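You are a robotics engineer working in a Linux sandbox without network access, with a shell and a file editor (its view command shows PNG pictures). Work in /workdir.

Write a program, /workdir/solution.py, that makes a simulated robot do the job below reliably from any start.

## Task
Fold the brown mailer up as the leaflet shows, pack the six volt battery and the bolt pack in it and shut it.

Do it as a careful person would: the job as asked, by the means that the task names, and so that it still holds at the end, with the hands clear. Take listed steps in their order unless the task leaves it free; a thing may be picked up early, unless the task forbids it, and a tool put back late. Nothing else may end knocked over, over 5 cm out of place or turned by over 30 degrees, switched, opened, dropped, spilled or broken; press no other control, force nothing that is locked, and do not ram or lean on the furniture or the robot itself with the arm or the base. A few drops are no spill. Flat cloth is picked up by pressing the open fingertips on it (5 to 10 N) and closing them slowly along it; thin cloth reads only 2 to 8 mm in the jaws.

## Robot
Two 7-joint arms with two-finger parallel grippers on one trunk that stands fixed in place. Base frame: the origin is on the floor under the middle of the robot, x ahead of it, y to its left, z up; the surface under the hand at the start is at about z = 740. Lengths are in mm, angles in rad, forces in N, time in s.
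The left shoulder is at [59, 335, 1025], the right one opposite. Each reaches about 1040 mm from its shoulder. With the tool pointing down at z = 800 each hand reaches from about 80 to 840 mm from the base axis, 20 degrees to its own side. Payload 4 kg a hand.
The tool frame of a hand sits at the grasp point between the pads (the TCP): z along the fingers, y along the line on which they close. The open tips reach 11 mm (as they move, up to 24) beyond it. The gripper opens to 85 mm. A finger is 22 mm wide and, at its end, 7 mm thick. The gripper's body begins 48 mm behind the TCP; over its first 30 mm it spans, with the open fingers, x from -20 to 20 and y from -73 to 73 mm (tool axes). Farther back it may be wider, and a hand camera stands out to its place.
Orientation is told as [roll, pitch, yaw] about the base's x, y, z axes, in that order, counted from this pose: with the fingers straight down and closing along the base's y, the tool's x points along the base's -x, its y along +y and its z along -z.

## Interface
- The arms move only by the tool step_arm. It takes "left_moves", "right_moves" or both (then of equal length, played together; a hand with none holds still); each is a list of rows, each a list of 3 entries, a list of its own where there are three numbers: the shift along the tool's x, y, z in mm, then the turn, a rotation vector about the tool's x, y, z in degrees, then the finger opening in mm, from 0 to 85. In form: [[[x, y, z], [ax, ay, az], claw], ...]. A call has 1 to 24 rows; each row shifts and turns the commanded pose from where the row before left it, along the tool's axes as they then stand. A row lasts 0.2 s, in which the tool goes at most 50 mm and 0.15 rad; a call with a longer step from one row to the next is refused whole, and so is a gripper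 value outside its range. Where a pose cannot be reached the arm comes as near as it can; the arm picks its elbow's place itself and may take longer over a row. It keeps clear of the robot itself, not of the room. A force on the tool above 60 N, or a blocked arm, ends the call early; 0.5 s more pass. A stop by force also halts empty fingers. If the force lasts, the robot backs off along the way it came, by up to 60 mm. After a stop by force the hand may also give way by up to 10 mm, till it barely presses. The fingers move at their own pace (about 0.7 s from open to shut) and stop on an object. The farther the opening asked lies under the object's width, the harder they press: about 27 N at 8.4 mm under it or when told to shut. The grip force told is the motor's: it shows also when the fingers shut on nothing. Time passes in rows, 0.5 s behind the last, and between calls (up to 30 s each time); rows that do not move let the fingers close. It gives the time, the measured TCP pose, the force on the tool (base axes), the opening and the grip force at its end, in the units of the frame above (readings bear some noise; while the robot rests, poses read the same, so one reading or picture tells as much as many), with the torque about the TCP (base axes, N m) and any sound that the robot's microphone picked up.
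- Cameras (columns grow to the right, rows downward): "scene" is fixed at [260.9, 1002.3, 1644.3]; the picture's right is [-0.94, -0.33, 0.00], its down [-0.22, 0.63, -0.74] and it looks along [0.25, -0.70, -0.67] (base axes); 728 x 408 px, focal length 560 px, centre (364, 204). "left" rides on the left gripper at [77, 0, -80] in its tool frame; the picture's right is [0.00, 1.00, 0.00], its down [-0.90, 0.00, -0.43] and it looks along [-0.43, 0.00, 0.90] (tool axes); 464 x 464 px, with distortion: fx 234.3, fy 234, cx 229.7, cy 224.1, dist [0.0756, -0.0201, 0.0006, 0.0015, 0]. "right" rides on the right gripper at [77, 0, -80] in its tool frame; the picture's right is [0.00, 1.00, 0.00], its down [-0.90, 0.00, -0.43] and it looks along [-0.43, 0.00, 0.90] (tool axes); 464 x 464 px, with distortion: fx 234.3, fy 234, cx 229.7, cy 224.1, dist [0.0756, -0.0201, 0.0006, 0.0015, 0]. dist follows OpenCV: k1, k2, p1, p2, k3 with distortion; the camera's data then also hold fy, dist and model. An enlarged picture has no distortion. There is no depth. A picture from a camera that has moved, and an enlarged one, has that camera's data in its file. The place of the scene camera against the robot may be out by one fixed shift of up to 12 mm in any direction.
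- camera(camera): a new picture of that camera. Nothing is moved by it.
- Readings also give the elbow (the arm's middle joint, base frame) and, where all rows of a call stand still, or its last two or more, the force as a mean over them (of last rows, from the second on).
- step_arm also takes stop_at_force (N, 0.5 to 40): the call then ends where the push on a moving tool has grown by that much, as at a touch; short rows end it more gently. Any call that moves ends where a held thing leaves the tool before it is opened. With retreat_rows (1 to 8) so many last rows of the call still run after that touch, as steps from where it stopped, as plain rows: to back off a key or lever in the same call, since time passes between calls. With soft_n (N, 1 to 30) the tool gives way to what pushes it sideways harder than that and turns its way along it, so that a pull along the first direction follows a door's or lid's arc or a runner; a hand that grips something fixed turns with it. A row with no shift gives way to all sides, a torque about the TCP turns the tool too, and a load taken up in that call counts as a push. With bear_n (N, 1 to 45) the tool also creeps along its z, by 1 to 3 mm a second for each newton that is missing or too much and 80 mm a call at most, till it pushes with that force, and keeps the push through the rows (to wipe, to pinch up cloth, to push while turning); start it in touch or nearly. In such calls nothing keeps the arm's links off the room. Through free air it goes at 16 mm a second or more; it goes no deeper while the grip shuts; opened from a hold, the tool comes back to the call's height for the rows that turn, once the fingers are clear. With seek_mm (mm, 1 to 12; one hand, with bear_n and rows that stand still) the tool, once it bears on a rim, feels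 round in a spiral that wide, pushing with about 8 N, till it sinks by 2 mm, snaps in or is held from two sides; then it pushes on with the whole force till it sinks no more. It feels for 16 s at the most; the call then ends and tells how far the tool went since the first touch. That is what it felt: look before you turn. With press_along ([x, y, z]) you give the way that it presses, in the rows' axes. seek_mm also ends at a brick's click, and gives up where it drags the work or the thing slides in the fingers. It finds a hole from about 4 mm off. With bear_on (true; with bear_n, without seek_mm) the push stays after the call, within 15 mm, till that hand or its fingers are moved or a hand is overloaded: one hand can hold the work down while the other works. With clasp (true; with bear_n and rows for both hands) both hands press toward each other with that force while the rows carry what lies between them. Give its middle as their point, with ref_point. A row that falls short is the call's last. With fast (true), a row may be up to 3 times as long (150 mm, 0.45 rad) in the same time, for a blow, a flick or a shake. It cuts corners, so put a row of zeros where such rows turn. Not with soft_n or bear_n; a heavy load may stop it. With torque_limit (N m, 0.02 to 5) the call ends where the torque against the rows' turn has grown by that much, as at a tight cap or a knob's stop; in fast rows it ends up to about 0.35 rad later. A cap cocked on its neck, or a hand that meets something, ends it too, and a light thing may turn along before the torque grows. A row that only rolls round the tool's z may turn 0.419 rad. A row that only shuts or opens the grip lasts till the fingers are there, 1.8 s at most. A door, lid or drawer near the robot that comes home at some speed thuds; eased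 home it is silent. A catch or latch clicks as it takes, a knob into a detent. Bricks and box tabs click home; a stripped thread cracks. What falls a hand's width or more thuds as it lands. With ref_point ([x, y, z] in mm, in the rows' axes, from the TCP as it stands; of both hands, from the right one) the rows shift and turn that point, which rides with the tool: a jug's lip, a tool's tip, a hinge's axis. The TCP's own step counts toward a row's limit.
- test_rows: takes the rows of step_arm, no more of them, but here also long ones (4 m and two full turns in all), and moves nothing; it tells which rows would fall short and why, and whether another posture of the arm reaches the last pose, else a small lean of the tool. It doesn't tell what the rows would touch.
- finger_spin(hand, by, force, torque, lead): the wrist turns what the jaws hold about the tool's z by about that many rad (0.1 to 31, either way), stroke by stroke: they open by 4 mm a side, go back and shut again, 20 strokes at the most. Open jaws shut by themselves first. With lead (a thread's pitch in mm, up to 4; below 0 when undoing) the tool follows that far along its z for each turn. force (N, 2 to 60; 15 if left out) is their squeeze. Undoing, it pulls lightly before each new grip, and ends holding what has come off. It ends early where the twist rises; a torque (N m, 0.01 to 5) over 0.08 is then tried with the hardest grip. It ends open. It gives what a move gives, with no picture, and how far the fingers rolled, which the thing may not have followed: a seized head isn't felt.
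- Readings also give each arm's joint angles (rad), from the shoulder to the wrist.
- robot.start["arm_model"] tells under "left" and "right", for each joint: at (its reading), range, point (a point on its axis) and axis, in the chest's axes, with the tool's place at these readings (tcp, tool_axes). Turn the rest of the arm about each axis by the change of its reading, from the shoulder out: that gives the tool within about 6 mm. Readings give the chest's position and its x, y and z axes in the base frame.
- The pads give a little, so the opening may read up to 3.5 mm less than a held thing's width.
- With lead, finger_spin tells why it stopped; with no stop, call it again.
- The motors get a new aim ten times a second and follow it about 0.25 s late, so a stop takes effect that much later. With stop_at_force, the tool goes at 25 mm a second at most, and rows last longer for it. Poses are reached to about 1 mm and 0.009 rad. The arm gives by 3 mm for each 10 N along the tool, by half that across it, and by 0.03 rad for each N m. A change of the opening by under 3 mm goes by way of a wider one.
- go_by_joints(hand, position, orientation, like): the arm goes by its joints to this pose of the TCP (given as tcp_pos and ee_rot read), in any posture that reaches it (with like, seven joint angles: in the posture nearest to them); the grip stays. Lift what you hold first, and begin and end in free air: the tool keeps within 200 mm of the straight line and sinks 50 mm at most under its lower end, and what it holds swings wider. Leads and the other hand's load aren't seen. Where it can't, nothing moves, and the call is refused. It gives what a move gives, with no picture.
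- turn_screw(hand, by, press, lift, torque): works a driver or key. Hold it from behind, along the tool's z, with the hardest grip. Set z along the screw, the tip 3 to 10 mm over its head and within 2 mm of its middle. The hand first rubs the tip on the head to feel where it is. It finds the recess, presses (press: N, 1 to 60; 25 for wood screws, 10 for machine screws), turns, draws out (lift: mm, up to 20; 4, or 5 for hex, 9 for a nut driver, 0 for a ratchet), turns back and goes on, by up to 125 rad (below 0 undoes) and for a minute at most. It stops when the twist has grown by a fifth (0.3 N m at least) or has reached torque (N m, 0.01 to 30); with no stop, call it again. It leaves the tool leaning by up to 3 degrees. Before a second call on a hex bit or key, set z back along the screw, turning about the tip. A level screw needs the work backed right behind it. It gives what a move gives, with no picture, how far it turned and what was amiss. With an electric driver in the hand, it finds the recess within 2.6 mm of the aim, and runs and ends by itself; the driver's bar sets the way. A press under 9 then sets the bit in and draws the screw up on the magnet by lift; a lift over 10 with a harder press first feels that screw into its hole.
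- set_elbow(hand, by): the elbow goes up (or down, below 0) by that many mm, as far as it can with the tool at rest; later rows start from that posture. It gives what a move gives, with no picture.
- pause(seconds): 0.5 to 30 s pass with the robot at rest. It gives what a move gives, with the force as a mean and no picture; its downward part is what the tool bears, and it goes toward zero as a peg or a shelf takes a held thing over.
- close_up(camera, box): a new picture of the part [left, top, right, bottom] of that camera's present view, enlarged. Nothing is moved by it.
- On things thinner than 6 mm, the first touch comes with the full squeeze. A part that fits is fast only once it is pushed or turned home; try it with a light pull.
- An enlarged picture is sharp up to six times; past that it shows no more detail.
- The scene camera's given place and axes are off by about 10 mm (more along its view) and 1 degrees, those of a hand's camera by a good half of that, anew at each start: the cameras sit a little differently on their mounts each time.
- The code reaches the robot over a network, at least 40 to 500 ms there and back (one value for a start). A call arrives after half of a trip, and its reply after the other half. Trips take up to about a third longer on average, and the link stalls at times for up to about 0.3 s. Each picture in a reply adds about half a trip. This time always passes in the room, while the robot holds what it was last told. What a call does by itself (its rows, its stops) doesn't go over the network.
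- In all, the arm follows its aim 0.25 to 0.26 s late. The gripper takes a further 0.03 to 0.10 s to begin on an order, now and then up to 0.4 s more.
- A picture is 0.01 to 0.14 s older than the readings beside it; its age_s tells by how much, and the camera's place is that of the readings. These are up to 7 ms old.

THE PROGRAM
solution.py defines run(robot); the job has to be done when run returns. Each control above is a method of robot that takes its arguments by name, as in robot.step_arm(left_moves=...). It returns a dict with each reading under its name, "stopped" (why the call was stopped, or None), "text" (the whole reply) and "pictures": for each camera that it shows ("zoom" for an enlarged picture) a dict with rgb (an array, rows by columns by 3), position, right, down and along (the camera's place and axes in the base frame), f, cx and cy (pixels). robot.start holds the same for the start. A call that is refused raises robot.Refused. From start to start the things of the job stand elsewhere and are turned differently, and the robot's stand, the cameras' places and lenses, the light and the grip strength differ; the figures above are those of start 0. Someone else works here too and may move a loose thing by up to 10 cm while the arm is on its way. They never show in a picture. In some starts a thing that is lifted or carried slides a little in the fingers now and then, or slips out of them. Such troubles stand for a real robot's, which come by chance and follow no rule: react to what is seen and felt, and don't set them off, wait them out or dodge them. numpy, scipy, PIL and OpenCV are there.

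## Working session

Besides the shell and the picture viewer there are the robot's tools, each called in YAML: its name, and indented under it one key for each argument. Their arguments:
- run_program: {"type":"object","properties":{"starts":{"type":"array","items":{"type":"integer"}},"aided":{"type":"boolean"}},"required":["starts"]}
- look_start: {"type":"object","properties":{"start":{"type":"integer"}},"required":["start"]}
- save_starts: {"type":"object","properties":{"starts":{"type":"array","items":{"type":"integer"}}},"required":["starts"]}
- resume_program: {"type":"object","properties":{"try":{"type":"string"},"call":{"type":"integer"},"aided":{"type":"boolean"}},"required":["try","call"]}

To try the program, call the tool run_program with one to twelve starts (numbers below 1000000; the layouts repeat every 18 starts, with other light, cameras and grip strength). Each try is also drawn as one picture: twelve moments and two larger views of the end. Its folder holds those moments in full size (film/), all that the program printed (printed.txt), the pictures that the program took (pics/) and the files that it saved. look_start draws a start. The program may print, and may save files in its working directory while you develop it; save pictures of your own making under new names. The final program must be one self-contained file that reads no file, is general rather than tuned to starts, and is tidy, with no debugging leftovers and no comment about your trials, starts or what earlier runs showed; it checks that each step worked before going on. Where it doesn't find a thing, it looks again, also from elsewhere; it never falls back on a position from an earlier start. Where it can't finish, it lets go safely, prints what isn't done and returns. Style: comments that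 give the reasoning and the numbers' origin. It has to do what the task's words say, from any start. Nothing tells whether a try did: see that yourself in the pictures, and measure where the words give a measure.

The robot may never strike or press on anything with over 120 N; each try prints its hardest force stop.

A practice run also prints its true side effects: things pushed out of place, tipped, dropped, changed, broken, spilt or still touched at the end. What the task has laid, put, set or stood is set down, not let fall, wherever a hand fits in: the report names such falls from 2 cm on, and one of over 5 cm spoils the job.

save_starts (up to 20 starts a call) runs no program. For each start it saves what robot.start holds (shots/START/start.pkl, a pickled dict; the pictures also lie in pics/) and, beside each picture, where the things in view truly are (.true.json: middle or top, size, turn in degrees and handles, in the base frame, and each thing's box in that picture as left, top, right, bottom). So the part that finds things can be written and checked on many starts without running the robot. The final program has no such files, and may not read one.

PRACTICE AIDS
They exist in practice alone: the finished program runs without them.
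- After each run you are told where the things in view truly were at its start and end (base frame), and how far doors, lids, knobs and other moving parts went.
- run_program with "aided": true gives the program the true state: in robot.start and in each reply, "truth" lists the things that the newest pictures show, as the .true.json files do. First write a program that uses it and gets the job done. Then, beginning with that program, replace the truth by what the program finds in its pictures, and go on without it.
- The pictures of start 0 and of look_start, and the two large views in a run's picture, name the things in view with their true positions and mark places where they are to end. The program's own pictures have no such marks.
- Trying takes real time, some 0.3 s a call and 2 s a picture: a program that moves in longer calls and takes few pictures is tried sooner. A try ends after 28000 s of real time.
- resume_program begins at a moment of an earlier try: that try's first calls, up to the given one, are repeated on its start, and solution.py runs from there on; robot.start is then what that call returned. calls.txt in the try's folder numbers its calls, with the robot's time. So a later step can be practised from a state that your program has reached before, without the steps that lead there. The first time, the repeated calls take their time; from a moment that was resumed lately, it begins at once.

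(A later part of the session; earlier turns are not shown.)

```bash
cd /workdir && cat src/d_poses.py; sed -n '292,445p' src/e_job.py
```

```text
# ----------------------------------------------------------------------------
# Poses of a hand in the mailer's frame, written for its right end (x > 0).
# ----------------------------------------------------------------------------

UPRIGHT = axes(-Z, -Y)                  # closes along the box, camera toward the front wall
ACROSS = axes(-Z, X)                    # closes across the box, camera outward
FROM_SIDE = rot(Y, 55) @ UPRIGHT        # as flat as the knuckles allow over the table
PACK_LEAN = 8                           # keeps the gripper's body off the upright lid
# How far from the box's middle an item is laid, toward its hand, and the lean that keeps
# the knuckles off the side wall there. That leaves 20 between the two for a finger.
PLACES = {"battery": (25, 5), "bolt pack": (42, 14)}
ON_RIM = tip_at((98.5, 15, 70), rot(Y, 15) @ ACROSS)        # on the side wall, out of the lid's way
# Places to look from: ahead of the mailer's middle, out to the side, up, and the lean toward it.
VIEWPOINTS = [(-40, 260, 240, 18), (-110, 190, 300, 10), (20, 320, 200, 35)]
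LOW_VIEWPOINT = (0, 235, 100, 55)


def leaning(way, lean):
    """Fingers pointing down and along a level way, the camera on top."""
    return axes(way * sin(lean) - Z * cos(lean), way * cos(lean) + Z * sin(lean))


def behind_wall(crease, way, angle, radius, R):
    """Shut fingers on the outer face of a wall that has risen by an angle toward a way."""
    along, normal = Z * sin(angle) - way * cos(angle), way * sin(angle) + Z * cos(angle)
    corners = [R[:, 0] * 11 * i + R[:, 1] * 7.5 * j for i in (-1, 1) for j in (-1, 1)]
    lead = max(corners, key=lambda corner: corner @ normal)
    if R[:, 2] @ normal > 0.95:         # lying flat, the outermost corner must stay on the wall
        out = max(corner @ along for corner in corners)
    else:
        out = lead @ along
    return tip_at(crease + along * (radius - out) - normal * (1.5 + lead @ normal), R)


def behind_flap(crease, turn, angle, radius, R):
    """Shut fingers on the outer face of a flap that swings inward about an upright crease."""
    along, normal = vec(cos(angle), -turn * sin(angle), 0), vec(-sin(angle), -turn * cos(angle), 0)
    return corner_on(crease + along * radius - normal * 1.5, normal, R)


def behind_inner_wall(angle, radius):
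    """Shut fingers on the inner wall, tipped inward from the top of the raised side."""
    along, normal = vec(-sin(angle), 0, cos(angle)), vec(-cos(angle), 0, -sin(angle))
    return corner_on(vec(91, 0, 70) + along * radius - normal * 4, normal, rot(Y, 55 - angle / 4) @ UPRIGHT)


def astride_side(angle):
    """Open fingers with one tip on the outer wall and one on the tipped inner wall."""
    slide = (angle - 60) / 10
    inner = vec(90, 0, 70) + vec(-sin(angle), 0, cos(angle)) * (40 + slide) + vec(cos(angle), 0, sin(angle)) * 4.5
    outer = vec(95.5, 0, 35 - slide)
    span = inner - outer
    R = rot(Y, np.degrees(np.arctan2(span[2], -span[0]))) @ UPRIGHT
    return tip_at((inner + outer) / 2, R, min(np.linalg.norm(span), 85))


def carried(item, point, lean=0):
    """An item held across the box with the tips at a point, the hand leaning to the front and inward."""
    return shifted(tip_at(point, rot(Y, -lean) @ rot(X, PACK_LEAN) @ UPRIGHT, item.size[1]), 0, opening=0)


def on_lid(lid, along, above=0.0):
    """A point of the lid; at 0 degrees it stands upright over the back wall."""
    return vec(0, 54, 69.5) + rot(X, lid) @ vec(0, above, along)


def on_tuck(lid, tuck, along, above=0.0):
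    return on_lid(lid, 105) + rot(X, lid + tuck) @ vec(0, above, along)


def tuck_pinch(lid, tuck, opening=0):
    """The tuck flap held by its end, from the side."""
    return tip_at(on_tuck(lid, tuck, 35) + 58 * X, rot(X, lid + tuck) @ axes(-X, -Z), opening)


def astride_lid(lid, tuck, slack=0):
    """Open fingers with one tip on the lid and one on the tuck flap."""
    back, front = on_lid(lid, 60, 1.5), on_tuck(lid, tuck, 38, 1.5)
    _, y, z = span = back - front
    R = rot(X, np.degrees(np.arctan2(z, y))) @ ACROSS
    return tip_at((back + front) / 2 + 18 * X, R, np.linalg.norm(span) + slack)


def closing_lid(lid, opening):
    """Open fingers with the rear tip on the lid and the other in the air before it."""
    return tip_at(on_lid(lid, 64, 1.5) + vec(18, -opening / 2, opening / 20), rot(X, -6) @ ACROSS, opening)


CENTRE = 44 * Y                         # of the circle round the flat blank, whose radius is 251
# Inner corners of the blank that face each other, each with the way out of it: beside
# a front ear, and across from it beside the back ear or between wing and tuck flap.
NOTCH_PAIRS = [((vec(140.3 * s, -55.5, 0), vec(s, -1, 0)), other) for s in (-1, 1)
               for other in ((vec(-140.3 * s, 55.5, 0), vec(-s, 1, 0)), (vec(-78 * s, 221.8, 0), vec(-s, 0.7, 0)))]
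# Angle of the flap, and how the hand leans outward and to the front there so that
# its knuckles clear the other panels. Back ears are pushed lower than front ears.
EAR_WAYS = {"back ear": (1, 20, [(-45, 55, -10), (-20, 55, -5), (0, 55, 0), (20, 55, 5), (40, 55, 10),
                                 (60, 50, 20), (80, 42, 27), (100, 32, 30), (120, 22, 30), (140, 12, 30),
                                 (155, 5, 30), (168, 5, 30)]),
            "front ear": (-1, 32, [(-45, 15, 10), (-20, 15, 10), (0, 15, 10), (30, 20, 5), (60, 20, 0),
                                   (90, 20, 0), (120, 15, -5), (140, 10, -8), (152, 5, -10), (162, 5, -10)])}
# The same for a wing, and where its crease is: the lid gives way backward under the push.
WING_WAY = [(-30, 55, -8, 58), (-10, 55, -4, 54), (10, 55, 0, 50), (30, 55, 8, 48), (50, 52, 15, 48),
            (70, 46, 22, 50), (90, 38, 27, 53), (110, 28, 28, 56), (130, 18, 25, 60), (145, 10, 22, 62),
            (156, 5, 20, 62)]

# What a crease may be at when a look is to tell.
SIDE = ("outer", "top", "inner")
FLAP_ANGLES = range(-40, 131, 10)
LID_DOUBT = {"lid": (0, 20, 35, 50, 60, 70, 80, 90), "tuck": (0, 45, 60, 75, 90, 105)}


def side_doubt(hand):
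    return {("outer", hand): range(0, 91, 15), ("top", hand): (0, 45, 90), ("inner", hand): (0, 30, 60, 90)}
        """The best way to slide the flat blank toward a frame: its notches, turn and centre at the end.

        Card slips under a fingertip as easily as on the table, so it is caged by two opposite notches."""
        frame, strokes = self.mailer.frame, []
        for pair, aside in product(NOTCH_PAIRS, (0, -35, 35, -70, 70)):
            notches = dict(zip((RIGHT, LEFT), sorted(pair, key=lambda notch: frame.point(notch[0])[1])))
            line = frame.R @ (notches[LEFT][0] - notches[RIGHT][0])
            slant = np.degrees(np.arctan2(-line[0], line[1]))
            # The line between the hands stays within 55 degrees of the shoulders'.
            if abs(slant) < 55:
                turn = np.clip(wrap(goal.yaw - frame.yaw), -55 - slant, 55 - slant)
                end = goal.point(CENTRE) + aside * Y
                # A hand that points down works freely from 320 to 690 off its shoulder.
                spans = [np.linalg.norm(tip[:2] - (59, -h * 335)) for h, (corner, way) in notches.items()
                         for tip in (frame.point(corner + 19 * way),
                                     end + rot(Z, frame.yaw + turn) @ (corner + 13 * way - CENTRE))]
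                strain = sum(max(0, 320 - span, 5 * (span - 690)) for span in spans)
                strokes.append((abs(turn) - abs(slant) / 100 - abs(aside) / 20 - strain, notches, turn, end))
        return max(strokes, key=lambda stroke: stroke[0])[1:]

    def slide(self, goal):
        frame, (notches, turn, end) = self.mailer.frame, self.stroke(goal)

        def tips(clear):
            return {h: frame.point(corner + clear * way) for h, (corner, way) in notches.items()}

        R = {h: rot(Z, -h * 20) @ DOWN for h in NAME}
        self.travel({h: tip_at(p + 90 * Z, R[h]) for h, p in tips(19).items()})
        self.move({h: [tip_at(p + 4 * Z, R[h])] for h, p in tips(19).items()})
        # 6 N bends the arm by 2 mm, which keeps the tips from riding up on the card.
        self.move({h: [self.aim[h]] for h in NAME}, still=8, bear_n=6)
        # A tip's corners reach 13.3 from its middle.
        ways = {}
        for h, p in tips(13).items():
            caged = vec(*p[:2], self.aim[h][0][2])
            arc = [end + rot(Z, a) @ (caged - frame.point(CENTRE))
                   for a in np.linspace(0, turn, int(abs(turn) / 5) + 2)]
            ways[h] = [(point, R[h], 0) for point in [caged] + arc]
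        self.move(ways, step=12, bear_n=6)
        for h in NAME:
            self.settle(h)
        self.move({h: [shifted(self.aim[h], 200 * Z)] for h in NAME})
        place = end - rot(Z, frame.yaw + turn) @ CENTRE
        self.mailer.state.update(x=place[0], y=place[1], yaw=frame.yaw + turn)

    def drag(self, goal):
        """Takes the mailer to a frame by a wall, lifted just off the table."""
        self.hold(LEFT)
        frame, held = self.mailer.frame, self.aim[LEFT]
        turn, shift = wrap(goal.yaw - frame.yaw), goal.origin - frame.origin
        way = [shifted(turned(held, frame.origin, Z, turn * t), shift * t + Z) for t in np.linspace(0, 1, 14)]
        self.go(LEFT, *way, shifted(way[-1], -Z), step=25)
        self.mailer.state.update(zip(("x", "y", "yaw"), goal.xyt))

    def hold(self, hand, lean=0):
        """Pinches the hand's own side wall once that is locked, till then the front wall near it."""
        if hand in self.locked:
            pinch = backed(tip_at((90, -10, 38), rot(X, lean) @ UPRIGHT, 10), 0, 40)
            way, thickness = [backed(pinch, 90), backed(pinch, 50), pinch], 9.5
        else:
            spots = (85, -62, 150), (60, -62, 90), (55, -58, 36), (55, -54, 36)
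            way, thickness = [tip_at(p, rot(Y, 20) @ ACROSS, 50) for p in spots], 3
        self.travel({hand: self.at(way[0], hand)})
        self.look()
        self.work(hand, way[1])
        self.pinch(hand, way[2:], thickness)
        self.mailer.state.update(front=90)
        self.look()

    # ---- front and back wall ----

    def lift_front_edge(self, newtons):
        """Lifts the front wall by friction: a fingertip pushes on its 3 mm edge and rises on its arc."""
        beside = self.at(tip_at((20, -138, 3), leaning(Y, 0)))          # x = 20 is next to the thumb notch
        self.go(LEFT, shifted(beside, 27 * Z), beside)
        self.go(LEFT, shifted(beside, -8 * Z), step=4, stop_at_force=2)
        start, way = shifted(self.aim[LEFT], -0.6 * Z), self.mailer.frame.R @ Y
        path = [shifted(start, way * d) for d in (0, 3, 6, 6, 6, 6, 6, 6)]
        path += [shifted(start, way * (6 + 68 * (1 - cos(a))) + Z * 68 * sin(a)) for a in (2, *range(5, 51, 5))]
        self.go(LEFT, *path, bear_n=newtons, press_along=X.tolist())
        self.settle(LEFT)
        self.go(LEFT, *[shifted(self.aim[LEFT], 3 * Z - way * d) for d in (10, 45)])

    def fold_front(self):
        """Card springs back by some 60 degrees, so a wall is bent to 153 to rest upright."""
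        state, pushes = self.mailer.state, [10, 10, 13, 13, 10, 16]
        if state["front"] > 65:
            return
        self.inspect()
        self.lay_across()
        holder = corner_on(vec(0, 30, 3), -Z, leaning(-Y, 30))
        self.travel({LEFT: self.at(tip_at((20, -170, 110), leaning(Y, 0))), RIGHT: self.at(shifted(holder, 110 * Z))})
        self.look()
        self.press(RIGHT, self.at(holder), 30)
        while state["front"] < 14:
            if not pushes:
                raise Failed("the front wall could not be lifted")
            self.lift_front_edge(pushes.pop(0))
            self.look({"front": range(0, 50, 4)})
        crease, R = vec(20, -54, 1.5), leaning(Y, 35)
        way = [(16, 85)] + [(angle, 57) for angle in (*range(16, 150, 8), 153)]
        self.go(LEFT, *[self.at(behind_wall(crease, Y, angle, radius, R)) for angle, radius in way])
        self.pause(6)
        self.go(LEFT, *[self.at(behind_wall(crease, Y, angle, 57, R)) for angle in range(140, 60, -10)])
        self.move({h: [shifted(self.aim[h], 90 * Z)] for h in NAME})
        state.update(front=85)
        if self.inspect({"front": range(0, 120, 5)})["front"] < 65:
            raise Failed("the front wall does not stay up")

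    def lid_end_height(self, lift):
        """How high the far end hangs while the blank is held up; its weight opens the front crease."""
        state, lying = self.mailer.state, dict(self.mailer.state)
        state.update(z=lift, base=12, front=44)
        try:
            self.look({"base": range(-15, 31, 5)}, {"front": range(15, 70, 5)}, {"lid": range(-30, 1, 10)})
            corners = self.mailer.frame.local(np.vstack(self.mailer.solids(state)))
            return corners[corners[:, 1].argmax(), 2]
        finally:
            state.update(lying)

    def fold_back(self):
        """Tips the blank up by its front wall so that the other hand gets under the lid."""
        state, pinch, under = self.mailer.state, axes(-Z, -X), leaning(-Y, 85)
        if state["back"] > 70:
            return
        self.fold_front()
        self.lay_across()
        self.travel({LEFT: self.at(tip_at((0, -57, 115), pinch, 45)), RIGHT: self.at(tip_at((-45, 320, 130), under))})
        self.look()
        self.move({LEFT: [self.at(tip_at((0, -57, 85), pinch, 45))], RIGHT: [self.at(tip_at((-45, 320, 70), under))]})
        self.pinch(LEFT, [tip_at((0, -55, 33), ACROSS, 45)], 3)
        held = self.mailer.frame.local(self.aim[LEFT][0]), pinch, 0

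        def tipped(angle, lift):
            return self.at(shifted(turned(held, -55 * Y, X, angle), lift * Z))

        def fold(*way, **options):
            self.go(RIGHT, *[self.at(behind_wall(vec(-60, 54, 1.5), -Y, angle, radius, leaning(-Y, lean)))
                             for angle, radius, lean in way], **options)

        self.go(LEFT, *[tipped(a, 1.2 * a) for a in np.linspace(7.25, 58, 8)], still=2)
        if self.gap(LEFT) < 1.2:
            raise Failed("the blank slipped out of the fingers")
        # The end has to pass over the fingers, which reach up to 81, and under the camera.
        self.rise(LEFT, np.clip(135 - self.lid_end_height(70), 0, 150))
        self.go(RIGHT, self.at(tip_at((-45, 200, 70), under)))
        self.go(LEFT, tipped(50, 20), tipped(35, 1))
        self.grip(LEFT, 45)
        # The far inner wall is the only flat card that the folding lid never sweeps.
        self.go(LEFT, backed(self.aim[LEFT], 60),
                *[self.at(tip_at(p, pinch, 72)) for p in ((-60, -90, 130), (-202, 0, 130), (-202, 0, 40))])
        self.press(LEFT, self.at(tip_at((-202, 0, 3), pinch, 72)), 35)
        fold((35, 165, 85), (50, 150, 85), (65, 120, 80), (80, 90, 75), (90, 57, 70), (105, 57, 65),
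             (120, 57, 65), (135, 57, 65), step=25)
```

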